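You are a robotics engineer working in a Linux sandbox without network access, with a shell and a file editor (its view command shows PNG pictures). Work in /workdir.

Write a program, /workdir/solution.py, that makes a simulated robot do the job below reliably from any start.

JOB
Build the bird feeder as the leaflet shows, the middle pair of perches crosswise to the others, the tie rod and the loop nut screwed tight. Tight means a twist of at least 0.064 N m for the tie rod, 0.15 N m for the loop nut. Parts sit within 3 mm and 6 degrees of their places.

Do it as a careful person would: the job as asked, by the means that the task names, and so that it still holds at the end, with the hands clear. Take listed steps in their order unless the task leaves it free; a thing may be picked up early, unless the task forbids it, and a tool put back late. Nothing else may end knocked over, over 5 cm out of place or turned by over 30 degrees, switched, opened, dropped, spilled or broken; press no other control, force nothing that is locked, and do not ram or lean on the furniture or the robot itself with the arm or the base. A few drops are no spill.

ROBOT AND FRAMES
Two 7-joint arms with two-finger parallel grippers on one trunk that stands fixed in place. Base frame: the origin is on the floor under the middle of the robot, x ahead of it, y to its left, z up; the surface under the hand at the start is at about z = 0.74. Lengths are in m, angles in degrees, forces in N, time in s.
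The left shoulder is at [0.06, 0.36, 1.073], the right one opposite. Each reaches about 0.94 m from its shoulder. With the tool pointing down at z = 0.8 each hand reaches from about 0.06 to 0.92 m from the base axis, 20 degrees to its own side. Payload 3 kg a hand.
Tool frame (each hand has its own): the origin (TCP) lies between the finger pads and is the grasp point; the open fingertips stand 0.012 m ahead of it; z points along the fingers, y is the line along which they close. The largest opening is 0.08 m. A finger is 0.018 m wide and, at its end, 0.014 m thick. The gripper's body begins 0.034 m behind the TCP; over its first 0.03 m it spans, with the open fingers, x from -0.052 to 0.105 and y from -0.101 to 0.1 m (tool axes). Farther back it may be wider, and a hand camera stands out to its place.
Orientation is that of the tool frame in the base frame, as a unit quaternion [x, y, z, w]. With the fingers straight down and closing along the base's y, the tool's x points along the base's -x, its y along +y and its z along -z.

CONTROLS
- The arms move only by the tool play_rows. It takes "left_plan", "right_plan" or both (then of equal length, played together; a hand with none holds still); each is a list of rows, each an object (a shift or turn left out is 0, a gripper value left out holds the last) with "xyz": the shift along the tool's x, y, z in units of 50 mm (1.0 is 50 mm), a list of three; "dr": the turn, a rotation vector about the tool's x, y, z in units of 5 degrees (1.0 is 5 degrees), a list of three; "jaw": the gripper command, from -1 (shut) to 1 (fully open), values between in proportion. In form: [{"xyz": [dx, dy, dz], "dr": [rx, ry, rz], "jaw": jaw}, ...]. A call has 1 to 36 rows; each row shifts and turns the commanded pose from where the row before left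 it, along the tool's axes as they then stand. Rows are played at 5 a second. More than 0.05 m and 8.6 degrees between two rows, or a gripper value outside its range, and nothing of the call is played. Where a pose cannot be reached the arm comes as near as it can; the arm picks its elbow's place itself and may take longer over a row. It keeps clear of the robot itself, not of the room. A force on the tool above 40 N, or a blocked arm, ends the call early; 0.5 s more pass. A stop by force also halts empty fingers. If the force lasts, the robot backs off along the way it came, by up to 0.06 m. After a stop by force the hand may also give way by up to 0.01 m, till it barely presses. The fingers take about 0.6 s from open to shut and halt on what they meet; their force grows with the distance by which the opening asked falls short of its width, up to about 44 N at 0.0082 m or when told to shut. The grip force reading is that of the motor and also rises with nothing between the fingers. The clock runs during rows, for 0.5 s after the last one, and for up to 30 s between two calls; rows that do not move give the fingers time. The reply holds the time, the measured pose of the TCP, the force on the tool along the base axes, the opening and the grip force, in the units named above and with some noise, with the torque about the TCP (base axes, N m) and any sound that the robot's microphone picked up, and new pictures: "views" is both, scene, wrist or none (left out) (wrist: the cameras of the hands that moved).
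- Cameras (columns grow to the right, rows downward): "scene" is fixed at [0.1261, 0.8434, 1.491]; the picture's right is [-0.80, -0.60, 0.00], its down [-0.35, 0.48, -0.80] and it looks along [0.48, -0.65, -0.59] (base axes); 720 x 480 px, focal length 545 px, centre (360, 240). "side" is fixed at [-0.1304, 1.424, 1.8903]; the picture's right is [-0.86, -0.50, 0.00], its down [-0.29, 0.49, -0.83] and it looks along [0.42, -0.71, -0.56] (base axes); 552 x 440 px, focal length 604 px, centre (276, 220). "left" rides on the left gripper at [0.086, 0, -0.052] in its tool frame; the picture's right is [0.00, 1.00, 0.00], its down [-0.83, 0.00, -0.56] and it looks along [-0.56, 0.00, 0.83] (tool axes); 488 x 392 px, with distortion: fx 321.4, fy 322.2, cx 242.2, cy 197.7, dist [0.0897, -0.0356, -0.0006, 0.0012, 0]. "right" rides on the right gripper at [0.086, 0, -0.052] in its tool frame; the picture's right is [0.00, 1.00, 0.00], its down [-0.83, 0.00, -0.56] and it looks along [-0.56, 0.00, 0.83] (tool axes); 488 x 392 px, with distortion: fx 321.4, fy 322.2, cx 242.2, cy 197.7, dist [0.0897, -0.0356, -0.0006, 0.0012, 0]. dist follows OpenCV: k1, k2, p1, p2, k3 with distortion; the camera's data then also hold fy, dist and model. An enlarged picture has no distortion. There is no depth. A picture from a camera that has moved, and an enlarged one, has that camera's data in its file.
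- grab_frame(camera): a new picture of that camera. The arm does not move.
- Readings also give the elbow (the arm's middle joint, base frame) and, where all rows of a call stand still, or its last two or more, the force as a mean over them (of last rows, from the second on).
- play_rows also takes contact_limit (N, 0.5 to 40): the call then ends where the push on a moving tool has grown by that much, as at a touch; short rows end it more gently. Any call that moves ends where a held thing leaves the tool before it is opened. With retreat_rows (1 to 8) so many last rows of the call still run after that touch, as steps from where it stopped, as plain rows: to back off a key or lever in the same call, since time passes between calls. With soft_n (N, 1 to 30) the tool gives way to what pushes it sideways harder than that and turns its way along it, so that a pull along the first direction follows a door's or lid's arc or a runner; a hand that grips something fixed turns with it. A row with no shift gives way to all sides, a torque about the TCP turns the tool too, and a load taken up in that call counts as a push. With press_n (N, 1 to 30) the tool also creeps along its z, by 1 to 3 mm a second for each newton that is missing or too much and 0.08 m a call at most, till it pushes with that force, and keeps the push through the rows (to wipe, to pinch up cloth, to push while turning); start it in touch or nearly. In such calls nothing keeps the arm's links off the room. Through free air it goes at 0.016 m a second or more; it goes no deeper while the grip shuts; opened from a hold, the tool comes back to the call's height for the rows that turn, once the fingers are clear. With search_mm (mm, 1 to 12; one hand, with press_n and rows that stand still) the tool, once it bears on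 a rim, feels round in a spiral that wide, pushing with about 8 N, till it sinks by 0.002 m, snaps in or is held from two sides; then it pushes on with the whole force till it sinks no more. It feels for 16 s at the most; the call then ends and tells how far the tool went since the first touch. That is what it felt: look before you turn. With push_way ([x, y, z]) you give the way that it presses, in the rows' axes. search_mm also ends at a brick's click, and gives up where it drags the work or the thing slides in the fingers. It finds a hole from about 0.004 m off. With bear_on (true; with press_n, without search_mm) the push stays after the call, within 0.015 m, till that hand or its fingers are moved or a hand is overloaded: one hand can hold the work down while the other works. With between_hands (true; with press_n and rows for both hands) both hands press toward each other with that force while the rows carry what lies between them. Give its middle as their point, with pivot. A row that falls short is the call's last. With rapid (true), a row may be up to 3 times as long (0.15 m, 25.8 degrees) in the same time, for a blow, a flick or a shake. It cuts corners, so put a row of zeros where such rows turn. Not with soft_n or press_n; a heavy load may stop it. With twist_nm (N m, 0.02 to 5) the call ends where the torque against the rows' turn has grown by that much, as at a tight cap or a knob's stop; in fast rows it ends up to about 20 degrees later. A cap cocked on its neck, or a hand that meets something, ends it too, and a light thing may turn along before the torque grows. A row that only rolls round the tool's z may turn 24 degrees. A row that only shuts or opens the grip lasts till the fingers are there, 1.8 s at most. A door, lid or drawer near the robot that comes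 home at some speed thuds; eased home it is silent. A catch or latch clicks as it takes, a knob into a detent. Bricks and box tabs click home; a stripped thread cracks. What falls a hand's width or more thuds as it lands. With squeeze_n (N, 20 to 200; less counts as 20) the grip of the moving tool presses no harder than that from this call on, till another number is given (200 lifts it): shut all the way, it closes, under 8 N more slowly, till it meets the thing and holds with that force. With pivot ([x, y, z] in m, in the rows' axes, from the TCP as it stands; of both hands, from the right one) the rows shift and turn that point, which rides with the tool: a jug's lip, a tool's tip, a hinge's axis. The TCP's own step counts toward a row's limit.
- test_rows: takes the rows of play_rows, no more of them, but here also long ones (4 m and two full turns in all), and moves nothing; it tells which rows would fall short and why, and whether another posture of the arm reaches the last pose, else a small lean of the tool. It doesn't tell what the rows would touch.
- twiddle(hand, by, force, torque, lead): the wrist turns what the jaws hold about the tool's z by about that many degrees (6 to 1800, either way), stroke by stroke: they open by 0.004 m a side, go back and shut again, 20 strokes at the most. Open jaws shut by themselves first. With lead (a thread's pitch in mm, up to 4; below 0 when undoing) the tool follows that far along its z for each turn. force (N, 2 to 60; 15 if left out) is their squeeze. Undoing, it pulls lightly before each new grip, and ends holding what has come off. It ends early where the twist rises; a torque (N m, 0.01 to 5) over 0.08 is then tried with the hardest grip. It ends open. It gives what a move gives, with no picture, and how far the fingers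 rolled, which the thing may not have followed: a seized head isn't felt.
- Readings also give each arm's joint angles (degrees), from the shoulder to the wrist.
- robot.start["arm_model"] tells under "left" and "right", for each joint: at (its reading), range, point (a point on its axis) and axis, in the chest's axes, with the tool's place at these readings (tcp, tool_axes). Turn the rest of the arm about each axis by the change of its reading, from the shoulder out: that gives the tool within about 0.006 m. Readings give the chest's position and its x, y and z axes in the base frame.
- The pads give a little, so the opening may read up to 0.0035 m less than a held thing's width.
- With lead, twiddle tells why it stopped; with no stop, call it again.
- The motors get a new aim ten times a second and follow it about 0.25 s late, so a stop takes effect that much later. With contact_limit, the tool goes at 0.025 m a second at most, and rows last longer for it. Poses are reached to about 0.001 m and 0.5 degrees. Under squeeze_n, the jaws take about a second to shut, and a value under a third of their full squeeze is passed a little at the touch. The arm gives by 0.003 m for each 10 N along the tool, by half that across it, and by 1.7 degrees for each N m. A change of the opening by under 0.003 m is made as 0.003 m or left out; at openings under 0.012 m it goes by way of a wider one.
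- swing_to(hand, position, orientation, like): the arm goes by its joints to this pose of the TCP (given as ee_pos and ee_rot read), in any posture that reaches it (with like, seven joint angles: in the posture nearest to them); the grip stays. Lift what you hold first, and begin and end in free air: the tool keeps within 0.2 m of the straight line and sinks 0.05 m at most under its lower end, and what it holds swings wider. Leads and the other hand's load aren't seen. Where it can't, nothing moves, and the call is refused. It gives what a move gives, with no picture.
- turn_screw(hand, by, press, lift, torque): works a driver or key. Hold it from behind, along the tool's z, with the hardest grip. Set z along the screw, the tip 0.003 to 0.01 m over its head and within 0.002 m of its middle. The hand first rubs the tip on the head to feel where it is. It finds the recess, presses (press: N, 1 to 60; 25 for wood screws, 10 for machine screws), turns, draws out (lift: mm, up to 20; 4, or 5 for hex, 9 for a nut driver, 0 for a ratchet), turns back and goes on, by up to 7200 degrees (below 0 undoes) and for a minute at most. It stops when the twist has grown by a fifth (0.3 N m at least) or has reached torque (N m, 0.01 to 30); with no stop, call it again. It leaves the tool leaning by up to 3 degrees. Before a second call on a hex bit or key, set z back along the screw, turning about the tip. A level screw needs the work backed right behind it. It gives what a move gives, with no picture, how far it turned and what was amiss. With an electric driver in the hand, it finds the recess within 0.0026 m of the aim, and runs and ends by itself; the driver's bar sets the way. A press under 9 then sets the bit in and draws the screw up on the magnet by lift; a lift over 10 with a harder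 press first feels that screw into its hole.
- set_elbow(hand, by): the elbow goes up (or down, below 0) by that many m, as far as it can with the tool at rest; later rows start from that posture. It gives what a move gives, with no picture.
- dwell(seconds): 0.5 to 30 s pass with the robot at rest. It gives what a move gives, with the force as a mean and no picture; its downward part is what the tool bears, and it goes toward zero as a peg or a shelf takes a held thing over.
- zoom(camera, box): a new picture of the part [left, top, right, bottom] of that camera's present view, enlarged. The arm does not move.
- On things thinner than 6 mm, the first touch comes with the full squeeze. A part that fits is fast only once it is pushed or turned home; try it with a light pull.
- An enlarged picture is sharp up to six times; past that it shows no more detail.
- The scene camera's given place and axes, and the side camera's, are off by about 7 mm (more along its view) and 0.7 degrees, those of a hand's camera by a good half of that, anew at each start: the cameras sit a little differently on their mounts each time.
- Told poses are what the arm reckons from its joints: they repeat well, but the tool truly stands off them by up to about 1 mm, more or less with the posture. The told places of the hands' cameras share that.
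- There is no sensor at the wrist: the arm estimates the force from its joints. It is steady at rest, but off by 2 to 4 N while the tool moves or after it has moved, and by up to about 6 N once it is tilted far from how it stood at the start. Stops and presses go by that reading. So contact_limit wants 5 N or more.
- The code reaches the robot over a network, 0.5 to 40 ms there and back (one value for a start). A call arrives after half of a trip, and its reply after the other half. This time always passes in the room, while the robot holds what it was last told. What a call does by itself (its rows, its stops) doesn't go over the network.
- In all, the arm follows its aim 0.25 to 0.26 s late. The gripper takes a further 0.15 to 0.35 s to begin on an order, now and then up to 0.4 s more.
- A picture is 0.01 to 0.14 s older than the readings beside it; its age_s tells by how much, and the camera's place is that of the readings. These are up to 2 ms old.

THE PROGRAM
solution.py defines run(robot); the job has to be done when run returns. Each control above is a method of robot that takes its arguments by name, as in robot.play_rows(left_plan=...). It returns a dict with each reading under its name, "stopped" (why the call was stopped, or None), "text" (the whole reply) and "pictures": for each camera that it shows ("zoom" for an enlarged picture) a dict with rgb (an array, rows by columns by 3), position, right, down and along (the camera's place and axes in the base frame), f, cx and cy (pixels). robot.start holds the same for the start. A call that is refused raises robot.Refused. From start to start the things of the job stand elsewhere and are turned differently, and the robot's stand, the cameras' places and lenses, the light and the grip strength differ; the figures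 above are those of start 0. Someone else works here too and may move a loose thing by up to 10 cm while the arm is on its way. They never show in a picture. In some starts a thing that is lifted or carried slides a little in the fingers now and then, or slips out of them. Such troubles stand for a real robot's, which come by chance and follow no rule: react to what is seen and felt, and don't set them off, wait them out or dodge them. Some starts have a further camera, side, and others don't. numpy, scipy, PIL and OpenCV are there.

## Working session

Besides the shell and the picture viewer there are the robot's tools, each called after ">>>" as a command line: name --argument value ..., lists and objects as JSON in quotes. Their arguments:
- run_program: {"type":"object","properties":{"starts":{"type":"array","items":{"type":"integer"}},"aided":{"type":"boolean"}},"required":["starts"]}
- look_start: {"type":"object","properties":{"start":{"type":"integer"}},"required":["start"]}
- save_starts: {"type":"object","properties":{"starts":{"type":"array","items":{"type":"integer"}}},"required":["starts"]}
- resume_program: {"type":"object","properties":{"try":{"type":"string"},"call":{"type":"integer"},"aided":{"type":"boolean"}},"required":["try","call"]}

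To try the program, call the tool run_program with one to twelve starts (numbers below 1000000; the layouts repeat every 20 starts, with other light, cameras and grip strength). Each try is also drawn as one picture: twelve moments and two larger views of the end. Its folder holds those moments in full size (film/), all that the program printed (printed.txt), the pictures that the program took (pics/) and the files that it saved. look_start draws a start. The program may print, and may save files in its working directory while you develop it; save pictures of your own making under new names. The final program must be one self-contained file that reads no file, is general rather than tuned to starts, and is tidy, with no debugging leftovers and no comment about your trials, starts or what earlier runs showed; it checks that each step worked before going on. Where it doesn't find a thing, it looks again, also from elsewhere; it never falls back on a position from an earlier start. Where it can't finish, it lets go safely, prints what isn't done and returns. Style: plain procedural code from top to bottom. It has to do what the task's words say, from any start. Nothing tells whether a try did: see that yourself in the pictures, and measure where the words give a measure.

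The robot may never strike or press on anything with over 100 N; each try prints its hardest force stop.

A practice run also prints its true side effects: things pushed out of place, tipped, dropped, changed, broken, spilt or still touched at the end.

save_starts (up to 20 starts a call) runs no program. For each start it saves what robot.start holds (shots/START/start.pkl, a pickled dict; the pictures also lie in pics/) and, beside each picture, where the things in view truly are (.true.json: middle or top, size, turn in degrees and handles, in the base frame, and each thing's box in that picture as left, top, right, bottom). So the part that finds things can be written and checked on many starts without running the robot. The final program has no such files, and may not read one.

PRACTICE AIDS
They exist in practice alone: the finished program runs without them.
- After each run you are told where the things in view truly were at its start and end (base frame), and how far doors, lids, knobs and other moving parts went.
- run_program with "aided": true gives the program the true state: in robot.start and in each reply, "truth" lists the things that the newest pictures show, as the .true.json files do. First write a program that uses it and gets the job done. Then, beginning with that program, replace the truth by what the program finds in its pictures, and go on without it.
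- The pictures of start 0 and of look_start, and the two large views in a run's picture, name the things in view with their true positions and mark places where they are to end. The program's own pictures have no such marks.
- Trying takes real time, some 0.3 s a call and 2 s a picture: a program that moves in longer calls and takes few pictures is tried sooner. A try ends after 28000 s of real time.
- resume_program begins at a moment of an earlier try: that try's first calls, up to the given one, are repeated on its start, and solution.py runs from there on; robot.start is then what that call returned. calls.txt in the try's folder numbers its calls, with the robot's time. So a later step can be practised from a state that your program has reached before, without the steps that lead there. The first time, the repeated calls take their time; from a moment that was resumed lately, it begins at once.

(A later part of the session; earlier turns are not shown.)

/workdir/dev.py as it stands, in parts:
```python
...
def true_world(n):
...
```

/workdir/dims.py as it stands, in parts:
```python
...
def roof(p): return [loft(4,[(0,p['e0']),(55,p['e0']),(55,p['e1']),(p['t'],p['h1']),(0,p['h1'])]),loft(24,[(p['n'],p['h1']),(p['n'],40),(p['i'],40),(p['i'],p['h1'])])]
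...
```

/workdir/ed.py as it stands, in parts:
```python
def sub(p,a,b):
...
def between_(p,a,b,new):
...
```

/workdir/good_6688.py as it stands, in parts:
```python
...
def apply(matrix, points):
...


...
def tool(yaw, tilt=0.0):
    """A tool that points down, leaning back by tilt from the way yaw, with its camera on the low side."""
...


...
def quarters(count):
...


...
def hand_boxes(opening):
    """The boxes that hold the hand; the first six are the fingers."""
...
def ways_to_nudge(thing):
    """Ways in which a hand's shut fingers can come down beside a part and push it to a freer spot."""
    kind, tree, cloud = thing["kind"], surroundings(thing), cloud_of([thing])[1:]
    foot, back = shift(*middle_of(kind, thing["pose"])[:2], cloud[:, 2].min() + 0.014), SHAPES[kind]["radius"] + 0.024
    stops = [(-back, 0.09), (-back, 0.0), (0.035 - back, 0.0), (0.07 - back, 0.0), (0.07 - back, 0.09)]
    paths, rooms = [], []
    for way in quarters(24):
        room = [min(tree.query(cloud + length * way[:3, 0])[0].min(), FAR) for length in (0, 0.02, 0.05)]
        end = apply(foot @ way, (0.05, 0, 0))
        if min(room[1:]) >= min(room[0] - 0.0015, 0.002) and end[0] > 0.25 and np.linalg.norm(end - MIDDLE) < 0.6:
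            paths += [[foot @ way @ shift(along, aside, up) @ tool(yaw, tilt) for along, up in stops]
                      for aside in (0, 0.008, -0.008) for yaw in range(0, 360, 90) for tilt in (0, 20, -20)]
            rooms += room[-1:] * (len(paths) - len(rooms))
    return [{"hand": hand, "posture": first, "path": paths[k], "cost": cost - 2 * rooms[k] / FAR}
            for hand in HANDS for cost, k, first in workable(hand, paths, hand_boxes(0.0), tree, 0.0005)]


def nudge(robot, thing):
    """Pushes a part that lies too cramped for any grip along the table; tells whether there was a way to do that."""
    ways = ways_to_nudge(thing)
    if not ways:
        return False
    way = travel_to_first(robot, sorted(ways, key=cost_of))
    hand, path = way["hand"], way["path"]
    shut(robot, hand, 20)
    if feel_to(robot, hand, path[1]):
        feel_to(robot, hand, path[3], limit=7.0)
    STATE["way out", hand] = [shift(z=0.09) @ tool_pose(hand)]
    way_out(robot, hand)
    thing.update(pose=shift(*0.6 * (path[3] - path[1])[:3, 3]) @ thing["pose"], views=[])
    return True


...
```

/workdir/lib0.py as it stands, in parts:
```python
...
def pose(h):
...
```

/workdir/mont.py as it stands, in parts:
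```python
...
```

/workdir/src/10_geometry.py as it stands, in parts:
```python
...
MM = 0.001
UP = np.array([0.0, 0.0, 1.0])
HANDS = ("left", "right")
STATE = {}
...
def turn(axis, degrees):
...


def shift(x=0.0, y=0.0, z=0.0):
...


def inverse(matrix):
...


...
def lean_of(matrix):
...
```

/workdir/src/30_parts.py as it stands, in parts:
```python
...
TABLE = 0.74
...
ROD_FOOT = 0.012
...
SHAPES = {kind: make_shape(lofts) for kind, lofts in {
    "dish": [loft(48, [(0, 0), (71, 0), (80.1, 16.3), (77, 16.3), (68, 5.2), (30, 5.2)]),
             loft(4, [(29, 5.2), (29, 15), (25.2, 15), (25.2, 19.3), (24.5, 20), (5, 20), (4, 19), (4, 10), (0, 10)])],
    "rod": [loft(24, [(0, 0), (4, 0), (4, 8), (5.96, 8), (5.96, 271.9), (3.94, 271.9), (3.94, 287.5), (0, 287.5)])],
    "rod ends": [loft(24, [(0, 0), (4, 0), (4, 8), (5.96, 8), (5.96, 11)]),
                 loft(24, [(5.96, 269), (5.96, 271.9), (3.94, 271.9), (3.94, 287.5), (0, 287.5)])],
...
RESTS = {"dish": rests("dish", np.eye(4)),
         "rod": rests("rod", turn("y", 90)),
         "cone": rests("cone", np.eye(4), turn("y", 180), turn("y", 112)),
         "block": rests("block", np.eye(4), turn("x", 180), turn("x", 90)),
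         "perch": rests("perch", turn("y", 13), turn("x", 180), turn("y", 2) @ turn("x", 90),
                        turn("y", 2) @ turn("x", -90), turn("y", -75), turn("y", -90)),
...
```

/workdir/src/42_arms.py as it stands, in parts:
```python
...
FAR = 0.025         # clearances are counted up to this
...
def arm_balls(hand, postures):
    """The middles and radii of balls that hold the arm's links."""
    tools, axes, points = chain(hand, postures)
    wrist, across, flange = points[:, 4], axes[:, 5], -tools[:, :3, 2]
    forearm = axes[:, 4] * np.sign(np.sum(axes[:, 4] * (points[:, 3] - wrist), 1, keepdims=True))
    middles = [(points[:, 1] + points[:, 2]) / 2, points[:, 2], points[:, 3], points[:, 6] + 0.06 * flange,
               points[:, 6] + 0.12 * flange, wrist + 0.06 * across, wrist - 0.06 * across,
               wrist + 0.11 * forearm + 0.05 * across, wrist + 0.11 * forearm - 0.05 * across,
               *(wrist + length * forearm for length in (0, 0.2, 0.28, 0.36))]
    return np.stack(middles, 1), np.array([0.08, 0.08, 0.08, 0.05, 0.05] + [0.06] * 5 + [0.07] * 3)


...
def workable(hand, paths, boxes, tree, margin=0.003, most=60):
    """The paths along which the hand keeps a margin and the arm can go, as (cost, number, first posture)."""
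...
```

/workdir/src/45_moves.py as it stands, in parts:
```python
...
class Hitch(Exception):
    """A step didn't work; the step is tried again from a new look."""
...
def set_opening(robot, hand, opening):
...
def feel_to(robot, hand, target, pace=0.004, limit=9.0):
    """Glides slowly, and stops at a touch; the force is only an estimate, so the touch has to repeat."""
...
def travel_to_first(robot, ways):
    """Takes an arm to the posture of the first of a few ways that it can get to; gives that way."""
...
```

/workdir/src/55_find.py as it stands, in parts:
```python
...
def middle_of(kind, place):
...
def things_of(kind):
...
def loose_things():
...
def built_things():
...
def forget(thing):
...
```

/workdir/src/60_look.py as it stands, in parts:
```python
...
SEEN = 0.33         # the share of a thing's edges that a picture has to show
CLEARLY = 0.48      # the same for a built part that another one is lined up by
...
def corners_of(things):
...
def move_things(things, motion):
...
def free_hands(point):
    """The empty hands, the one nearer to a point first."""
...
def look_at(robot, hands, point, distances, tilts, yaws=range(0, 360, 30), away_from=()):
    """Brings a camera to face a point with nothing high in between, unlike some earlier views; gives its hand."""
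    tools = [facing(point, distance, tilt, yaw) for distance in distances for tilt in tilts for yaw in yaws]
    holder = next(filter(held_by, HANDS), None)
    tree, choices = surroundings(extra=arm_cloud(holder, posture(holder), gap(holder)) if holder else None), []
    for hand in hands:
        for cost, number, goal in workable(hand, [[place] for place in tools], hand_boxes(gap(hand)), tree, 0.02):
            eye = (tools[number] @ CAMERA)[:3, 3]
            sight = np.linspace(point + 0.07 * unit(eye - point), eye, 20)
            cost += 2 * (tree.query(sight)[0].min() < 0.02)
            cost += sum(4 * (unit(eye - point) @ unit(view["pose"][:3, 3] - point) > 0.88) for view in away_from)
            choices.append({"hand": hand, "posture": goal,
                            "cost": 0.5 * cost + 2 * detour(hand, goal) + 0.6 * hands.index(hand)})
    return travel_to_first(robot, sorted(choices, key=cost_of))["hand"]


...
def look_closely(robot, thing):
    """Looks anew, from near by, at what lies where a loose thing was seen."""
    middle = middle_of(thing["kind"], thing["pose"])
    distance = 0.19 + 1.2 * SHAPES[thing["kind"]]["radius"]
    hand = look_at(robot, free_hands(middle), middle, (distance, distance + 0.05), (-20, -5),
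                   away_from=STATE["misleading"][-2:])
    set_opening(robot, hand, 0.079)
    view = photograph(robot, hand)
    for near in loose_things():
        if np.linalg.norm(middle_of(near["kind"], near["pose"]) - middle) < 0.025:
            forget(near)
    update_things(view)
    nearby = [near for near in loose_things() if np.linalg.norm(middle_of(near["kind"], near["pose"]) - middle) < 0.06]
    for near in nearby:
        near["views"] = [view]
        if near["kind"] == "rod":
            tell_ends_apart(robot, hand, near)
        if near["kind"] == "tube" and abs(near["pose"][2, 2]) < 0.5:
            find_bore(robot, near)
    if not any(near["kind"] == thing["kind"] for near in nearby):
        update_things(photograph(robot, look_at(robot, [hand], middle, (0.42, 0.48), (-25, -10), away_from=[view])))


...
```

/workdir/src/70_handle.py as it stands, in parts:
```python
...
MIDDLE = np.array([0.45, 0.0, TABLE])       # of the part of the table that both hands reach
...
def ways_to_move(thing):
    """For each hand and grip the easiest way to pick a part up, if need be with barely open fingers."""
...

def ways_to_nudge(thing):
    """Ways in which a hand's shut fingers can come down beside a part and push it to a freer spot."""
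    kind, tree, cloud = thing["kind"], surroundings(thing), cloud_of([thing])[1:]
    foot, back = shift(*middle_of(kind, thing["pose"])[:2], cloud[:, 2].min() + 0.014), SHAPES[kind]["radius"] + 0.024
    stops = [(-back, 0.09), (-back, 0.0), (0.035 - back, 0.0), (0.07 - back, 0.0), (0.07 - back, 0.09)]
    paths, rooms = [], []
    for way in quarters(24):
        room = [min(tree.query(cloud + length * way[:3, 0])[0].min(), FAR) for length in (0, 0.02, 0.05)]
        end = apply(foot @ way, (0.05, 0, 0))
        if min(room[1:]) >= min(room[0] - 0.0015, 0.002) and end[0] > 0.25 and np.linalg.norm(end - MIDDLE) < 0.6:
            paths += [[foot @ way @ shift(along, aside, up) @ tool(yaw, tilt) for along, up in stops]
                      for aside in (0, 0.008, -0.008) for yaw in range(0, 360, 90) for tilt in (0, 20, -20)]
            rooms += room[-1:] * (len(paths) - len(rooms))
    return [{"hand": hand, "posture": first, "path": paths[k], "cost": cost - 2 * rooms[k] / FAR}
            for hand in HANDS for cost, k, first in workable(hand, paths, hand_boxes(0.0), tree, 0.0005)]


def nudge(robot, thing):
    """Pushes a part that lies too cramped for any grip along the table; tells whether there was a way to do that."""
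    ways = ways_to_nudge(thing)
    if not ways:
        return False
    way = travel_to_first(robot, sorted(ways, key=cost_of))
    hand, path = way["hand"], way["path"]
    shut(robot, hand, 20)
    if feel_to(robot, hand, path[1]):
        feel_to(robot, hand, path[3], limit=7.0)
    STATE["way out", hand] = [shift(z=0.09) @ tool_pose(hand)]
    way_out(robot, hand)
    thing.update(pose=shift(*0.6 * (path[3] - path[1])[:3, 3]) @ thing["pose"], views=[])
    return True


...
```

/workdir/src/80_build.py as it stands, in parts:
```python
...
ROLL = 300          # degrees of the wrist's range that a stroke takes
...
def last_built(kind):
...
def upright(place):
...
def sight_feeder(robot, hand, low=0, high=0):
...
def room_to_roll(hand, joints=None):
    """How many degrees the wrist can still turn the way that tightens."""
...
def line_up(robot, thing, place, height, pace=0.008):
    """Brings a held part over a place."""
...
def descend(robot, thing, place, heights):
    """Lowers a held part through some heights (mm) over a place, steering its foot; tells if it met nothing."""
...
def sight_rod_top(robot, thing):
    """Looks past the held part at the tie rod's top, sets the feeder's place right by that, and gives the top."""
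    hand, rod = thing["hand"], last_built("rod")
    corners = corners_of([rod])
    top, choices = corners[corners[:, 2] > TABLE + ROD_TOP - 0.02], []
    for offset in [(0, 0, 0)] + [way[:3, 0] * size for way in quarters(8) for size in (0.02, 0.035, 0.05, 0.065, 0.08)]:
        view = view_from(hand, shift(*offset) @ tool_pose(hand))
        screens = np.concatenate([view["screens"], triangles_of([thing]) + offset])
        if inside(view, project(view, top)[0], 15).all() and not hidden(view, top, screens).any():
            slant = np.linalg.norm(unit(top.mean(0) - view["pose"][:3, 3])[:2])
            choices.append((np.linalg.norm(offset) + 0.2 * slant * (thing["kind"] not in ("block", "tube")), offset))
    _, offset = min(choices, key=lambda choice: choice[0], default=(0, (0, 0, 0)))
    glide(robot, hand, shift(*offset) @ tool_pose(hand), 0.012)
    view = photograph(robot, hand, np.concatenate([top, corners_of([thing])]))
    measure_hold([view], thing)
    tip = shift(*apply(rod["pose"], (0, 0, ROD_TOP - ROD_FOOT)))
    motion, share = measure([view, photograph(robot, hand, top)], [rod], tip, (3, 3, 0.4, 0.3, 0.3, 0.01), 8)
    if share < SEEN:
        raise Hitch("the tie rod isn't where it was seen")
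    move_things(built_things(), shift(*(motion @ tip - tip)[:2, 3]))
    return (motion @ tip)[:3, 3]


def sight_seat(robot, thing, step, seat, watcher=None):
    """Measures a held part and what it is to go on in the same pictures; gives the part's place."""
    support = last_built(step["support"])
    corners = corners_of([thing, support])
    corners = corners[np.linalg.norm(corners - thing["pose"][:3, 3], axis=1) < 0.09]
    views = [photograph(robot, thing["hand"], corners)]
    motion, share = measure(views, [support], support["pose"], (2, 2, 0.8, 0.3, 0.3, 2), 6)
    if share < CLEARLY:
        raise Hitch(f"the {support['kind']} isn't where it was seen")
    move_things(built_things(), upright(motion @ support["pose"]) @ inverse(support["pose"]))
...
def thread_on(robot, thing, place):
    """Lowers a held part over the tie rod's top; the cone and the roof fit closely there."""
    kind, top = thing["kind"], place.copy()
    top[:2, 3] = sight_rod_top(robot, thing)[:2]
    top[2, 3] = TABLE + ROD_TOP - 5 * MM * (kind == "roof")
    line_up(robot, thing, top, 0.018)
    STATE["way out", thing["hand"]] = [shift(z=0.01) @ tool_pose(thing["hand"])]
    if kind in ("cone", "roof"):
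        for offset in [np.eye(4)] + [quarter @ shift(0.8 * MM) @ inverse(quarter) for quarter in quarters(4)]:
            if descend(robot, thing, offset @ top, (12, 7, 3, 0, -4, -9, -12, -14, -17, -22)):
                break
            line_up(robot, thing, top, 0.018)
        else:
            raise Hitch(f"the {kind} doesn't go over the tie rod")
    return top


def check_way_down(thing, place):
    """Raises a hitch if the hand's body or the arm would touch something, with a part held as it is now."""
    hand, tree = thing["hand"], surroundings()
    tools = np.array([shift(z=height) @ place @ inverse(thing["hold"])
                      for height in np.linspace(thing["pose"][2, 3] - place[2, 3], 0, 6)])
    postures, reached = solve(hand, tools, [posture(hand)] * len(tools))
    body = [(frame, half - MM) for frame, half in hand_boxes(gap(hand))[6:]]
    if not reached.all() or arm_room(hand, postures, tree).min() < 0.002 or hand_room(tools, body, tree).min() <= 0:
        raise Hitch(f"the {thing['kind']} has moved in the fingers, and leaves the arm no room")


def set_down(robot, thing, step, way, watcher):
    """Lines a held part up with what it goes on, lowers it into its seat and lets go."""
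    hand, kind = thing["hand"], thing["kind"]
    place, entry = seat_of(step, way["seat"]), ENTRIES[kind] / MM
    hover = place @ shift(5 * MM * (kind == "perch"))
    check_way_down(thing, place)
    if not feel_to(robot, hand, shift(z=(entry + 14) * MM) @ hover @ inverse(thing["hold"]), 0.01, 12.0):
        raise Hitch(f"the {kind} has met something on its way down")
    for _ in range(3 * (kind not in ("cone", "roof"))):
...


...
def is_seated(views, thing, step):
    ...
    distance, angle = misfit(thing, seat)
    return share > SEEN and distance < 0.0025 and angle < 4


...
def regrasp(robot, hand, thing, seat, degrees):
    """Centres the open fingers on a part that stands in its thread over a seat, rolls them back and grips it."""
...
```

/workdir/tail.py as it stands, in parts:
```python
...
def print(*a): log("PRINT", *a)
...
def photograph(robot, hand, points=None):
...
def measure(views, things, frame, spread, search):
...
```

View /workdir/v/a.png

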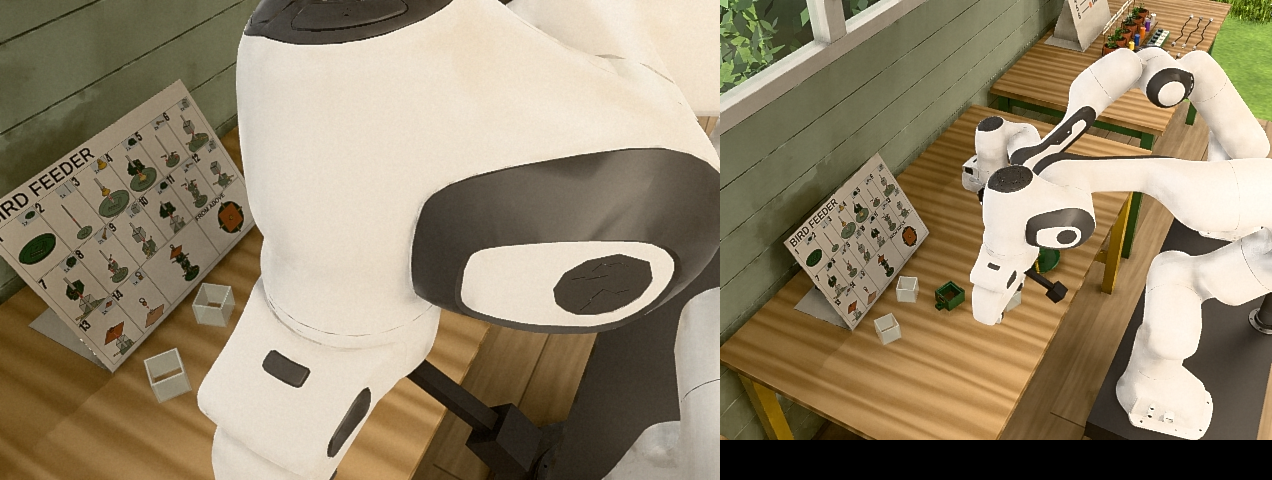

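```bash
cd /workdir && cat ed.py | head -20 && cat > e10.py <<'EOF'
from ed import *
import glob
f=lambda n: glob.glob(f'src/{n}_*')[0]
sub(f(42),'''               wrist + 0.11 * forearm + 0.05 * across, wrist + 0.11 * forearm - 0.05 * across,
''','''               wrist + 0.085 * across, wrist + 0.055 * forearm + 0.07 * across,
               wrist + 0.11 * forearm + 0.05 * across, wrist + 0.11 * forearm - 0.05 * across,
''')
sub(f(42),'[0.06] * 5 +','[0.06] * 7 +')
sub(f(60),'''    """Brings a camera to face a point with nothing high in between, unlike some earlier views; gives its hand."""
''','''    """Brings a camera to face a point with nothing high in between, unlike some earlier views; gives its hand.

    Where no arm reaches such a view, it looks from farther off and more aslant.
    """
''')
sub(f(60),'''    return travel_to_first(robot, sorted(choices, key=cost_of))["hand"]
''','''    if not choices and max(tilts) < 20:
        return look_at(robot, hands, point, np.add(distances, 0.05), np.add(tilts, 15), yaws, away_from)
    return travel_to_first(robot, sorted(choices, key=cost_of))["hand"]
''')
sub(f(60),'''    hand = look_at(robot, free_hands(middle), middle, (distance, distance + 0.05), (-20, -5),
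                   away_from=STATE["misleading"][-2:])
    set_opening(robot, hand, 0.079)
    view = photograph(robot, hand)
    for near in loose_things():
        if np.linalg.norm(middle_of(near["kind"], near["pose"]) - middle) < 0.025:
            forget(near)
''','''    for near in loose_things():
        if np.linalg.norm(middle_of(near["kind"], near["pose"]) - middle) < 0.025:
            forget(near)
    hand = look_at(robot, free_hands(middle), middle, (distance, distance + 0.05), (-20, -5),
                   away_from=STATE["misleading"][-2:])
    set_opening(robot, hand, 0.079)
    view = photograph(robot, hand)
''')
sub(f(70),'''def ways_to_nudge(thing):
    """Ways in which a hand's shut fingers can come down beside a part and push it to a freer spot."""
''','''def beyond_reach(point):
    """How far a point on the table lies beyond where a hand reaches with ease."""
    return min(np.linalg.norm((point - STATE["arm", hand]["points"][0])[:2]) for hand in HANDS) - 0.75


def ways_to_nudge(thing):
    """Ways in which a hand's shut fingers can come down beside a part and push it to a freer or nearer spot."""
''')
sub(f(70),'''        if min(room[1:]) >= min(room[0] - 0.0015, 0.002) and end[0] > 0.25 and np.linalg.norm(end - MIDDLE) < 0.6:
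''','''        handy = end[0] > 0.25 and beyond_reach(end) < max(beyond_reach(foot[:3, 3]) - 0.025, 0)
        if handy and min(room[1:]) >= min(room[0] - 0.0015, 0.002):
''')
sub(f(70),'for tilt in (0, 20, -20)]','for tilt in range(-40, 41, 20)]')
sub(f(70),'"""Pushes a part that lies too cramped for any grip along the table; tells whether there was a way to do that."""','"""Pushes a part that lies too cramped or too far out for any grip along the table; tells whether it could."""')
sub(f(80),'''    return share > SEEN and distance < 0.0025 and angle < 4
''','''    cocked = kind in ("block", "tube", "roof") and lean_of(thing["pose"]) > 1.5
    return share > SEEN and distance < 0.0025 and angle < 4 and not cocked
''')
sub(f(80),'''    move_things(built_things(), shift(*(motion @ tip - tip)[:2, 3]))
    return (motion @ tip)[:3, 3]
''','''    move_things(built_things(), shift(*(motion @ tip - tip)[:2, 3]))
    return (motion @ tip)[:3, 3]


def sight_top_tube(robot, hand):
    """Measures from above where the top tube stands: the play of the stack's joints adds up in it."""
    tube = last_built("tube")
    tube["pose"] = upright(tube["pose"])
    view = photograph(robot, hand, corners_of([tube]))
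    motion, share = measure([view], [tube], tube["pose"], (2, 2, 0.4, 0.1, 0.1, 2), 5)
    if share > CLEARLY:
        tube["pose"] = upright(motion @ tube["pose"])
''')
sub(f(80),'''    top[:2, 3] = sight_rod_top(robot, thing)[:2]
''','''    top[:2, 3] = sight_rod_top(robot, thing)[:2]
    if kind == "roof":
        sight_top_tube(robot, thing["hand"])
''')
sub(f(80),'''def set_down(robot, thing, step, way, watcher):
''','''def lower_roof(robot, roof, place):
    """Lowers the roof, leaning from the tie rod so that its rim takes in the top tube, and rights it with that."""
    offset = (last_built("rod")["pose"] - place)[:3, 3] * (1, 1, 0)
    centred = shift(*offset) @ place
    offset *= min(1, 2.5 * MM / np.linalg.norm(offset))
    lean = Rotation.from_rotvec(np.cross(UP, offset) / (40 * MM)).as_matrix()
    leaning = pose(centred[:3, 3] - offset, lean @ place[:3, :3])
    line_up(robot, roof, leaning, 0.016)
    descend(robot, roof, leaning, (13, 10, 7.5, 5.5, 3, 1))
    if roof["pose"][2, 3] - place[2, 3] < 0.003:
        line_up(robot, roof, centred, 0.0, 0.002)


def set_down(robot, thing, step, way, watcher):
''')
sub(f(80),'''    check_way_down(thing, place)
    if not feel_to(robot, hand, shift(z=(entry + 14) * MM) @ hover @ inverse(thing["hold"]), 0.01, 12.0):
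        raise Hitch(f"the {kind} has met something on its way down")
''','''    check_way_down(thing, place)
    if not feel_to(robot, hand, shift(z=(entry + 14) * MM) @ hover @ inverse(thing["hold"]), 0.01, 12.0):
        raise Hitch(f"the {kind} has met something on its way down")
''')
EOF
python3 e10.py; sed -n '/^def take/,/^def look_again/p' src/70_handle.py; sed -n 66,110p tail.py; cat d_aside.py | head -40; cat build.sh
```

```text
def sub(p,a,b):
    p='/workdir/src/'+p if not p.startswith('/') else p
    s=open(p).read(); assert a in s,(p,a); open(p,'w').write(s.replace(a,b,1))
def between_(p,a,b,new):
    p='/workdir/src/'+p; s=open(p).read(); i=s.index(a); j=s.index(b,i) if b else len(s); open(p,'w').write(s[:i]+new+s[j:])
L='60_look.py'; M='45_moves.py'; A='42_arms.py'; H='70_handle.py'; B='80_build.py'; P='30_parts.py'; F='55_find.py'; E='50_edges.py'
def take(robot, thing, way):
    """Picks a part up, and off the tie rod if it is on that; gives False if a last look calls for another way."""
    if not reach_for(robot, thing, way):
        return False
    hand = way["hand"]
    grasp(robot, hand, thing, way["grip"])
    STATE["troubles"].pop()
    rise = TABLE + ROD_TOP + 0.025 - thing["pose"][2, 3] if thing.pop("on rod", False) else 0.08
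    STATE["way out", hand] = [shift(z=rise) @ tool_pose(hand)]
    way_out(robot, hand)
    return True


def look_again(robot, thing):
    _D["rec"] = _D.get("rec", 0) + 1; checkpoint(f"h{_D['rec']}"); return _recover(robot, step, attempt)
def steps(robot, first, last, hitch=False):
    try:
        if hitch: recover(robot, LEAFLET[first])
        for n in range(first, last): carry_out(robot, LEAFLET[n])
        checkpoint(f"s{last}")
    except Exception: print(_tb.format_exc()); checkpoint("fail")
_run = run
def run(robot):
    try: _run(_Robot(robot)); checkpoint("end")
    except Exception: print(_tb.format_exc()); checkpoint("fail")
_wrap("has_caught", lambda r, robot, t, st: log("  caught", r))
_wrap("turns_along", lambda r, robot, h, lean: log("  turns along", r))
_wrap("stroke", lambda r, robot, h, d, p, *a: log("  stroke", round(d), round(r), tool_pose(h)[:3, 3], STATE["now"][h + "_ft_force"], STATE["now"][h + "_wrist_torque"][2]))
_wrap("sight_feeder", lambda r, robot, h, *d: log("  feeder", err(last_built("dish"))))
_wrap("locate_feeder", lambda r, robot: log("  located", err(last_built("dish"))))
_wrap("part_at_place", lambda r, v, st: log("  at place", r and (round(r["score"], 2), err(r))))
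_wrap("hand_over", lambda r, robot, g, gs: log("  handed over from", g))
_wrap("post_watcher", lambda r, robot, t, p: log("  watcher", r, r and tool_pose(r)[:3, 3], f"perch way {heading(p):.0f}"))
_wrap("hold_aside", lambda r, robot, h: log("  aside", h, tool_pose(h)[:3, 3]))

_bring = bring
def bring(robot, step):
    r = _bring(robot, step); n = len(built_things())
    _D["b", n] = _D.get(("b", n), 0) + 1
    if _D["b", n] <= 2 and n in (1, 2, 3, 5, 10, 11, 13, 14, 15, 16): raise Hitch("TEST")
    return r
#!/bin/bash
# build.sh [dev files...]: src/*.py (+ dev files) -> solution.py
cd /workdir; cat src/*.py "$@" > solution.py; python3 -m py_compile solution.py && wc -l solution.pyTraceback (most recent call last):
  File "/workdir/e10.py", line 4, in <module>
    sub(f(42),'''               wrist + 0.11 * forearm + 0.05 * across, wrist + 0.11 * forearm - 0.05 * across,
    ~~~^^^^^^^^^^^^^^^^^^^^^^^^^^^^^^^^^^^^^^^^^^^^^^^^^^^^^^^^^^^^^^^^^^^^^^^^^^^^^^^^^^^^^^^^^^^^^^^^^^^^^^^^
    ''','''               wrist + 0.085 * across, wrist + 0.055 * forearm + 0.07 * across,
    ^^^^^^^^^^^^^^^^^^^^^^^^^^^^^^^^^^^^^^^^^^^^^^^^^^^^^^^^^^^^^^^^^^^^^^^^^^^^^^^^^^^^^^
                   wrist + 0.11 * forearm + 0.05 * across, wrist + 0.11 * forearm - 0.05 * across,
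                   ^^^^^^^^^^^^^^^^^^^^^^^^^^^^^^^^^^^^^^^^^^^^^^^^^^^^^^^^^^^^^^^^^^^^^^^^^^^^^^^
    ''')
    ^^^^
  File "/workdir/ed.py", line 3, in sub
    s=open(p).read(); assert a in s,(p,a); open(p,'w').write(s.replace(a,b,1))
      ~~~~^^^
FileNotFoundError: [Errno 2] No such file or directory: '/workdir/src/src/42_arms.py'
```

```bash
cd /workdir && sed -i "s|glob.glob(f'src/{n}_\*')|glob.glob(f'/workdir/src/{n}_*')|" e10.py && cat >> e10.py <<'EOF'
sub(B,'''    descend(robot, thing, place, (entry + 8, entry + 5, entry + 2.5, entry + 0.5, max(entry - 3, 1), 0))
''','''    if kind == "roof":
        lower_roof(robot, thing, place)
    else:
        descend(robot, thing, place, (entry + 8, entry + 5, entry + 2.5, entry + 0.5, max(entry - 3, 1), 0))
''')
between_(B,'''    offset = (last_built("rod")["pose"] - place)''','def set_down','''    offset = (last_built("rod")["pose"] - place)[:3, 3] * (1, 1, 0)
    centred, slant = shift(*offset) @ place, offset / max(np.linalg.norm(offset) / (2.5 * MM), 1)
    lean = Rotation.from_rotvec(np.cross(UP, slant) / (40 * MM)).as_matrix()
    leaning = pose(centred[:3, 3] - slant, lean @ place[:3, :3])
    line_up(robot, roof, leaning, 0.016)
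    descend(robot, roof, leaning, (13, 10, 7.5, 5.5, 3, 1))
    if roof["pose"][2, 3] - place[2, 3] < 0.003:
        line_up(robot, roof, centred, 0.0, 0.002)
        move_things([last_built("tube")], shift(*offset))


''')
sub(B,'''    while rod["to turn"] > 1.5 * ROLL:
        regrasp(robot, hand, rod, seat, ROLL + 5 - room_to_roll(hand))
''','''    while rod["to turn"] > 1.5 * ROLL:
        sight_feeder(robot, hand, -48, 40)
        seen = last_built("dish")["pose"][:3, 3] + ROD_FOOT * UP
        seat = seen if np.linalg.norm(seen - seat) > 0.002 else seat
        regrasp(robot, hand, rod, seat, ROLL + 5 - room_to_roll(hand))
''')
EOF
python3 e10.py && ./build.sh && cat t13.py | head -30 && sed -n 1,55p tail.py | cut -c1-220
```

```text
2633 solution.py
from dev import *
for n in map(int,sys.argv[1:]):
    st=true_world(n); STATE['now']=st; things_of('dish')[0]['built']=True
    for hand, side in (("left", 1), ("right", -1)): STATE["home", hand] = reach_paths(hand, [[shift(0.33, 0.58 * side, 1.17) @ tool(0)]], surroundings())[0][0]
    for hand in HANDS:
        p=st['pictures'][hand]; STATE['lens',hand]=p['f'],np.array([p['cx'],p['cy']]),np.array(p['rgb'].shape[1::-1]); STATE['mount',hand]=np.eye(4)
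    STATE["area"] = Delaunay([thing["pose"][:2, 3] for thing in STATE["things"] if thing["kind"] != "leaflet"])
    STATE['things'].append(dict(kind='nut',pose=shift(.40,-.38,0)@turn('z',40*n)@RESTS['nut'][1],score=1))
    out=[]; t0=time.time()
    for step in LEAFLET:
        kind=step['kind']; fits={h:fitting_options(step,h) for h in HANDS}; fitters={h:[w['grip'] for w in ws] for h,ws in fits.items() if ws}
        things=[t for t in things_of(kind) if not t.get('built')]
        plans=[(w['cost']+f['cost'],t,w,f) for t in things for h in fitters for f in fits[h] for w in ways_to_take(t,h,[f['grip']])[:1]]
        if not fitters: out.append(kind+':NOFIT'); break
        if plans: c,t,w,f=min(plans,key=lambda p:p[0]); how=w['hand'][0].upper()
        else:
            t=things[0]; takes=sorted(best_of_each_grip(sorted((w for h in HANDS for w in ways_to_take(t,h,FITTING[kind]+CARRYING[kind])),key=cost_of)),key=cost_of)
            r=plan_relay(t,takes,fitters); ho=None if r else plan_handover(t,takes,fitters); how='relay' if r else 'hand'+ho['hand'][0] if ho else 'NONE%d'%len(takes); f=min((w for ws in fits.values() for w in ws),key=cost_of); c=f['cost']
        if f['angle']: move_things(built_things(),spin(f['angle']))
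        if kind=='perch':
            h=f['hand']; f2=ways_to_fit(step,h,[f['grip']])[0]; now=dict(st); T=chain(h,f2['posture'][None])[0][0]
            now[h+'_joint angles']=np.degrees(f2['posture']); now[h+'_ee_pos']=T[:3,3]; now[h+'_ee_rot']=Rotation.from_matrix(T[:3,:3]).as_quat(); now[h+'_finger_gap']=.013; now[other(h)+'_joint angles']=np.degrees(STATE['home',other(h)]); STATE['now']=now
            t.update(hand=h,hold=inverse(f['grip']['pose'])); t['pose']=T@t['hold']; t1=time.time(); ws=watching_postures(t,f2['place']); how+=f"[d{heading(f2['place']):.0f} w{len(ws)} {time.time()-t1:.0f}s]"; t['hand']=None; STATE['now']=st
        t.update(pose=seat_of(step,f['label']),built=True,standing=False); out.append(f"{kind[:2]}:{how}{f['angle'] or ''}({c:.1f})")
    print(n,' '.join(out),f'{time.time()-t0:.0f}s',flush=True)


# ================================================================ development aids (not in the final program)
import pickle as _pickle, time as _time, traceback as _tb, zlib as _zlib, base64 as _b64
np.set_printoptions(precision=4, suppress=True, linewidth=200)
_D = {"n": 0, "calls": 0, "t0": _time.time(), "c0": _time.process_time(), "truth": [], "view": None, "fits": []}
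_NAMES = {'feeder dish': 'dish', 'tie rod': 'rod', 'perch': 'perch', 'seed tube': 'tube', 'port block': 'block', 'seed cone': 'cone', 'feeder roof': 'roof', 'loop nut': 'nut'}
def log(*a):
    with open("log.txt", "a") as f: _print(f"[{STATE['now']['time_s']:.0f}s c{_D['calls']} v{_D['n']}]", *a, file=f)
_print = print
def print(*a): log("PRINT", *a)
class _Robot:
    def __init__(self, r): self.r = r; self.start = r.start; self.Refused = r.Refused
    def __getattr__(self, name):
        def call(**kw):
            _D["calls"] += 1
            reply = getattr(self.r, name)(**kw)
            if reply.get("truth"): _D["truth"] = reply["truth"]["things"] if isinstance(reply["truth"], dict) else reply["truth"]
            text = [l for l in reply["text"].split("\n") if l and not l.startswith(("left_", "right_", "chest", "time_s"))]
            if name != "zoom" and (reply.get("stopped") or any(w in reply["text"] for w in ("reach", "short", "thud", "crack", "click", "sound", "heard", "strokes"))): log("  !", name, (reply.get("stopped") or "")[:90], 
            return reply
        return call
def _small(v): return {k: (cv2.imencode(".jpg", x, [cv2.IMWRITE_JPEG_QUALITY, 97])[1] if k == "rgb" else x) for k, x in v.items() if k not in ("slopes", "masks")}
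def _state(): return {k: ([{a: b for a, b in t.items() if a != "views"} for t in v] if k == "things" else {a: b for a, b in v.items() if a != "pictures"} if k == "now" else v) for k, v in STATE.items() if k != "misleadin
_photo = photograph
def photograph(robot, hand, points=None):
    v = _photo(robot, hand, points); _D["n"] += 1; v["id"] = _D["n"]
    _pickle.dump({"view": _small(v), "state": _state(), "truth": _D["truth"]}, open(f"v{_D['n']:03d}.pkl", "wb")); return v
def err(thing):
    m = middle_of(thing["kind"], thing["pose"]); c = [t for t in _D["truth"] if _NAMES.get(t["name"]) == thing["kind"]]
    if not c: return "no truth"
    t = min(c, key=lambda t: np.linalg.norm(m - t["centre"]))
    return f"err {np.round((m - t['centre']) * 1000, 1)} lean {lean_of(thing['pose']):.1f}/{t['tilt']} yaw {heading(thing['pose']):.1f}/{t['yaw']}"
def show_things():
    for t in STATE["things"]: log("   ", t["kind"], middle_of(t["kind"], t["pose"]).round(3), f"lean {lean_of(t['pose']):.0f} yaw {heading(t['pose']):.0f} s {t.get('score', 0):.2f}")
def checkpoint(name):
    _pickle.dump((_state(), _D["calls"], _D["n"]), open(f"cp_{name}.pkl", "wb")); log("checkpoint", name, f"cpu {_time.process_time() - _D['c0']:.0f} real {_time.time() - _D['t0']:.0f}")
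def restore(robot, text):
    s, _D["calls"], _D["n"] = _pickle.loads(_zlib.decompress(_b64.b64decode(text))); STATE.clear(); STATE.update({"misleading": [], "shunned": [], "troubles": [], "refused": [], "clearings": 0, "astray": False, ("trail",
_measure = measure
def measure(views, things, frame, spread, search):
    m, share = _measure(views, things, frame, spread, search); c = m @ frame
    if _tb.extract_stack()[-2].name == "fit_feeder" or _tb.extract_stack()[-3].name == "fit_feeder": return m, share
    log("    fit", "+".join(t["kind"] for t in things[:2]), [v.get("id") for v in views], f"{share:.2f}", ((c[:3, 3] - frame[:3, 3]) @ frame[:3, :3] * 1000).round(1), np.degrees(rotation_vector(frame[:3, :3].T @ c[:3, :3
def _wrap(name, after):
    f = globals()[name]
    def g(*a, **k):
        r = f(*a, **k); after(r, *a); return r
    globals()[name] = g
_wrap("sharpen", lambda r, robot, h, t: log("  sharpen", h, t["kind"], err(t)))
_wrap("grasp", lambda r, robot, h, t, g: t["kind"] in THREADS and t["pose"][2, 3] and False or log("  grasp", h, t["kind"], gap(h)))
_wrap("measure_hold", lambda r, v, t: log("  hold", err(t)))
_wrap("sight_seat", lambda r, robot, t, st, *a: log("  support", err(last_built(st["support"]))))
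_wrap("sight_rod_top", lambda r, robot, t: log("  rod top", r, "axis", last_built("dish")["pose"][:2, 3]))
_wrap("descend", lambda r, robot, t, p, hs: log("  descend", r, ((t["pose"][:3, 3] - p[:3, 3]) * 1000).round(1), STATE["now"][t["hand"] + "_ft_force"]))
```

```bash
cd /workdir && nproc && sed -i "s/f\['label'\]/f['seat']/" t13.py && cat > t64.py <<'EOF'
from dev import *
import dev
st=true_world(13); STATE['now']=st; STATE['wall']=1.06
STATE['things']=[t for t in STATE['things'] if t['kind'] in ('dish','rack','leaflet')]; things_of('dish')[0]['built']=True
things_of('leaflet')[0]['pose']=shift(.81,.25,TABLE)
def ttf(robot,ways):
    if not ways: raise Hitch('no')
    return ways[0]
dev.travel_to_first=ttf
kind=sys.argv[1]
for xy in ((.89,-.215),(.95,-.25),(.88,-.05),(.93,-.5)):
    out=[]
    for yaw in range(0,180,36):
        t=dict(kind=kind,pose=shift(*xy,0)@turn('z',yaw)@RESTS[kind][-1 if kind!='perch' else 0],score=1); STATE['things'].append(t); s=''
        for k in range(5):
            m=middle_of(kind,t['pose']); d=0.19+1.2*SHAPES[kind]['radius']
            try: look_at(None,free_hands(m),m,(d,d+.05),(-20,-5))
            except Hitch: s+='L'; break
            if ways_to_move(t): s+='g'; break
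            w=ways_to_nudge(t)
            if not w: s+='X'; break
            p=min(w,key=cost_of)['path']; t['pose']=shift(*0.6*(p[3]-p[1])[:3,3])@t['pose']; s+='n'
        forget(t); out.append(s)
    print(kind,xy,out,flush=True)
EOF
(for k in nut perch block cone; do OMP_NUM_THREADS=1 python3 t64.py $k & done; wait) | sort; (for g in "0 1 2 3 4" "5 6 7 8 9" "10 11 12 13 14" "15 16 17 18 19"; do OMP_NUM_THREADS=1 timeout 450 python3 t13.py $g & done; wait) > /tmp/t13.txt 2>&1; wc -l /tmp/t13.txt; grep -c "NOFIT\|NONE\|Error\| w0 " /tmp/t13.txt;  grep "NOFIT\|NONE\|Error\| w0 " /tmp/t13.txt | cut -c1-500 | head -5
```

```text
2
block (0.88, -0.05) ['X', 'X', 'X', 'X', 'X']
block (0.89, -0.215) ['X', 'X', 'X', 'X', 'X']
block (0.93, -0.5) ['X', 'X', 'X', 'X', 'X']
block (0.95, -0.25) ['X', 'X', 'X', 'X', 'X']
cone (0.88, -0.05) ['X', 'g', 'X', 'X', 'X']
cone (0.89, -0.215) ['g', 'g', 'g', 'g', 'g']
cone (0.93, -0.5) ['g', 'X', 'X', 'X', 'g']
cone (0.95, -0.25) ['X', 'X', 'X', 'X', 'X']
nut (0.88, -0.05) ['X', 'X', 'X', 'X', 'X']
nut (0.89, -0.215) ['X', 'X', 'g', 'g', 'g']
nut (0.93, -0.5) ['X', 'X', 'g', 'X', 'X']
nut (0.95, -0.25) ['X', 'X', 'X', 'X', 'X']
perch (0.88, -0.05) ['X', 'g', 'X', 'g', 'g']
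perch (0.89, -0.215) ['g', 'g', 'g', 'g', 'g']
perch (0.93, -0.5) ['g', 'X', 'g', 'g', 'g']
perch (0.95, -0.25) ['X', 'X', 'X', 'X', 'X']
20 /tmp/t13.txt
11
10 ro:R(0.7) co:relay(0.9) bl:R(2.0) pe:R[d-62 w5 1s]60(3.4) pe:R[d-62 w5 1s]180(3.4) tu:L(1.6) bl:L(1.6) pe:R[d-62 w3 1s](2.1) pe:R[d-62 w3 2s]180(3.4) tu:L(1.2) bl:L(1.6) pe:NONE10[d-62 w4 1s](0.8) pe:relay[d118 w0 1s](1.2) tu:L(1.0) ro:L(1.0) nu:handr(0.2) 48s
7 ro:R(0.7) co:L(1.6) bl:L(2.4) pe:R[d-155 w4 1s](3.1) pe:R[d-65 w8 2s]90(3.6) tu:L(1.7) bl:L(1.9) pe:R[d-155 w6 1s](3.1) pe:R[d-65 w7 1s]90(3.5) tu:L(1.3) bl:relay(0.6) pe:relay[d-65 w8 1s](0.9) pe:relay[d115 w0 1s](1.5) tu:L(1.0) ro:R(1.7) nu:handr(0.2) 34s
2 ro:R(0.7) co:L(1.8) bl:L(2.2) pe:R[d170 w32 1s](2.2) pe:L[d170 w30 1s]180(3.6) tu:L(1.3) bl:L(1.5) pe:L[d170 w30 1s](2.3) pe:L[d170 w30 1s]180(3.5) tu:L(1.6) bl:L(1.8) pe:R[d170 w36 1s](2.6) pe:NONE0[d-70 w7 1s]60(2.0) tu:L(1.7) ro:L(0.9) nu:handr(0.2) 29s
12 ro:R(0.8) co:L(1.6) bl:L(2.9) pe:L[d63 w6 1s]120(3.5) pe:R[d-117 w0 1s](2.8) tu:L(1.6) bl:L(2.7) pe:R[d-117 w1 1s](3.1) pe:R[d-87 w1 1s]150(4.2) tu:L(1.3) bl:L(1.7) pe:L[d93 w1 1s](2.1) pe:relay[d-87 w2 1s](1.0) tu:L(1.3) ro:R(1.8) nu:handr(0.3) 29s
18 ro:R(0.7) co:L(1.8) bl:R(2.8) pe:L[d93 w0 1s](2.4) pe:R[d-87 w0 1s](2.5) tu:L(1.7) bl:L(1.5) pe:L[d93 w1 1s](2.4) pe:R[d-87 w0 1s](3.3) tu:L(1.3) bl:L(3.8) pe:relay[d3 w32 2s](0.9) pe:NONE0[d-177 w18 1s](1.1) tu:L(1.2) ro:L(0.9) nu:handl(0.2) 31s
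```

```bash
cd /workdir && python3 - <<'EOF'
from ed import *
between_(H,'    paths, rooms = [], []\n    for way in quarters(24):','def nudge','''    paths, merits = [], []
    for way in quarters(24):
        room = [min(tree.query(cloud + length * way[:3, 0])[0].min(), FAR) for length in (0, 0.02, 0.05)]
        end = apply(foot @ way, (0.05, 0, 0))
        nearer = beyond_reach(foot[:3, 3]) - beyond_reach(end)
        if min(room[1:]) >= min(room[0] - 0.0015, 0.002) and end[0] > 0.25 and nearer >= 0:
            paths += [[foot @ way @ shift(along, aside, up) @ tool(yaw, tilt) for along, up in stops]
                      for aside in (0, 0.008, -0.008) for yaw in range(0, 360, 90) for tilt in (0, 20, -20, 45, -45)]
            merits += [2 * room[-1] / FAR + 100 * nearer] * (len(paths) - len(merits))
    return [{"hand": hand, "posture": first, "path": paths[k], "cost": cost - merits[k]}
            for hand in HANDS for cost, k, first in workable(hand, paths, hand_boxes(0.0), tree, 0.0005, 300)]


''')
sub(H,'''    return min(np.linalg.norm((point - STATE["arm", hand]["points"][0])[:2]) for hand in HANDS) - 0.75
''','''    return max(min(np.linalg.norm((point - STATE["arm", hand]["points"][0])[:2]) for hand in HANDS) - 0.75, 0)
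''')
EOF
sed -n '/^def solve/,/^def arm_balls/p;/^def reach_paths/,/^def workable/p;/^def strain/,/^def solve/p' src/42_arms.py | grep -v '^$'
sed 's/^from dev import \*/from dev import *\nimport dev; _s=open("good_6688.py").read(); exec(_s[_s.index("def arm_balls"):_s.index("def cloud_of")],dev.__dict__)/' t13.py > t13o.py
(for k in nut block; do OMP_NUM_THREADS=1 python3 t64.py $k & done; wait) | sort; (for g in "0 1 2 3 4 5 6 7 8 9" "10 11 12 13 14 15 16 17 18 19"; do OMP_NUM_THREADS=1 timeout 400 python3 t13o.py $g & done; wait) > /tmp/t13o.txt 2>&1; for f in /tmp/t13o.txt /tmp/t13.txt; do wc -l $f; for w in NOFIT NONE " w0 " relay; do echo -n "$w $(grep -o "$w" $f | wc -l); "; done; echo; done
```

```text
def strain(hand, postures):
    """How near each joint is to the ends of its range, from -1 to 1."""
    limits = STATE["arm", hand]["limits"]
    return (postures - limits.mean(1)) / (np.ptp(limits, axis=1) / 2)
def awkwardness(hand, postures):
    relative = strain(hand, postures)
    return np.sum(relative ** 6, -1) + 0.6 * relative[..., 2] ** 2 + 0.6 * relative[..., 0] ** 2
def solve(hand, targets, seeds, easing=0):
def solve(hand, targets, seeds, easing=0):
    """Postures near the seeds that reach the targets, eased away from the joints' ends, and which of them do."""
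    postures, limits = np.array(seeds), STATE["arm", hand]["limits"]
    for count in range(easing + 14):
        tools, axes, points = chain(hand, postures)
        error = np.hstack([targets[:, :3, 3] - tools[:, :3, 3],
                           0.3 * rotation_vector(targets[:, :3, :3] @ tools[:, :3, :3].transpose(0, 2, 1))])
        reached = np.abs(error).max(1) < 2e-4
        if count >= easing and reached.all():
            break
        motion = np.concatenate([np.cross(axes, tools[:, None, :3, 3] - points), 0.3 * axes], 2)
        relative = strain(hand, postures)
        pull = -(0.5 * relative ** 5 + [0.1, 0, 0.1, 0, 0.03, 0, 0] * relative) * (count < easing)
        free = motion * np.where(np.abs(relative) > 0.999, 0.1, 1.0)[..., None]
        wanted = error - np.einsum("nji,nj->ni", motion, pull)
        damped = motion.transpose(0, 2, 1) @ free + 1e-4 * np.eye(6)
        step = pull + (free @ np.linalg.solve(damped, wanted[..., None]))[..., 0]
        step *= np.minimum(1, 0.5 / np.maximum(np.abs(step).max(1, keepdims=True), 1e-9))
        postures = np.clip(postures + step, *limits.T)
    return postures, reached
def arm_balls(hand, postures):
def reach_paths(hand, paths, tree):
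    """For each path of tool poses the arm's best first posture for going along it, and a cost (inf: no way)."""
    paths = np.array(paths)
    arm = STATE["arm", hand]
    seeds = np.radians([(0, 0, 0, 110, 0, 80, -45), (0, 0, 0, 110, 0, 80, 70), (0, 0, 0, 110, 0, 80, -160),
                        (0, 10, 50, 110, -70, 80, -45), (0, 10, -50, 110, 70, 80, -45),
                        (0, 10, 40, 110, 90, 70, -120), (0, 10, -40, 110, -90, 70, 30)])
    targets = np.repeat(paths, len(seeds), axis=0)
    postures = np.tile(seeds, (len(paths), 1))
    wrist = targets[:, -1, :3, 3] - 0.2 * targets[:, -1, :3, 2] - arm["points"][0]
    postures[:, 0] = arm["axes"][0, 2] * np.arctan2(wrist[:, 1], wrist[:, 0]) - 0.7 * postures[:, 2]
    costs = np.where(np.linalg.norm(wrist, axis=1) < 0.82, 0.0, np.inf)
    for k in reversed(range(paths.shape[1])):
        live = np.flatnonzero(np.isfinite(costs))
        if len(live):
            postures[live], reached = solve(hand, targets[live, k], postures[live], 26 * (k == paths.shape[1] - 1))
            room = arm_room(hand, postures[live], tree)
            cost = awkwardness(hand, postures[live]) + (1 - room / FAR)
            costs[live] = np.maximum(costs[live], np.where(reached & (room > 0.007), cost, np.inf))
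    best = np.arange(len(paths)) * len(seeds) + costs.reshape(len(paths), -1).argmin(1)
    return postures[best], costs[best]
def workable(hand, paths, boxes, tree, margin=0.003, most=60):
block (0.88, -0.05) ['X', 'X', 'X', 'X', 'X']
block (0.89, -0.215) ['nnnnn', 'nnX', 'X', 'X', 'X']
block (0.93, -0.5) ['X', 'X', 'X', 'X', 'X']
block (0.95, -0.25) ['X', 'X', 'X', 'X', 'X']
nut (0.88, -0.05) ['X', 'X', 'X', 'X', 'X']
nut (0.89, -0.215) ['nnng', 'ng', 'g', 'g', 'g']
nut (0.93, -0.5) ['X', 'X', 'g', 'X', 'X']
nut (0.95, -0.25) ['X', 'X', 'X', 'X', 'X']
20 /tmp/t13o.txt
NOFIT 0; NONE 3;  w0  16; relay 40; 
20 /tmp/t13.txt
NOFIT 0; NONE 4;  w0  17; relay 39; 
```

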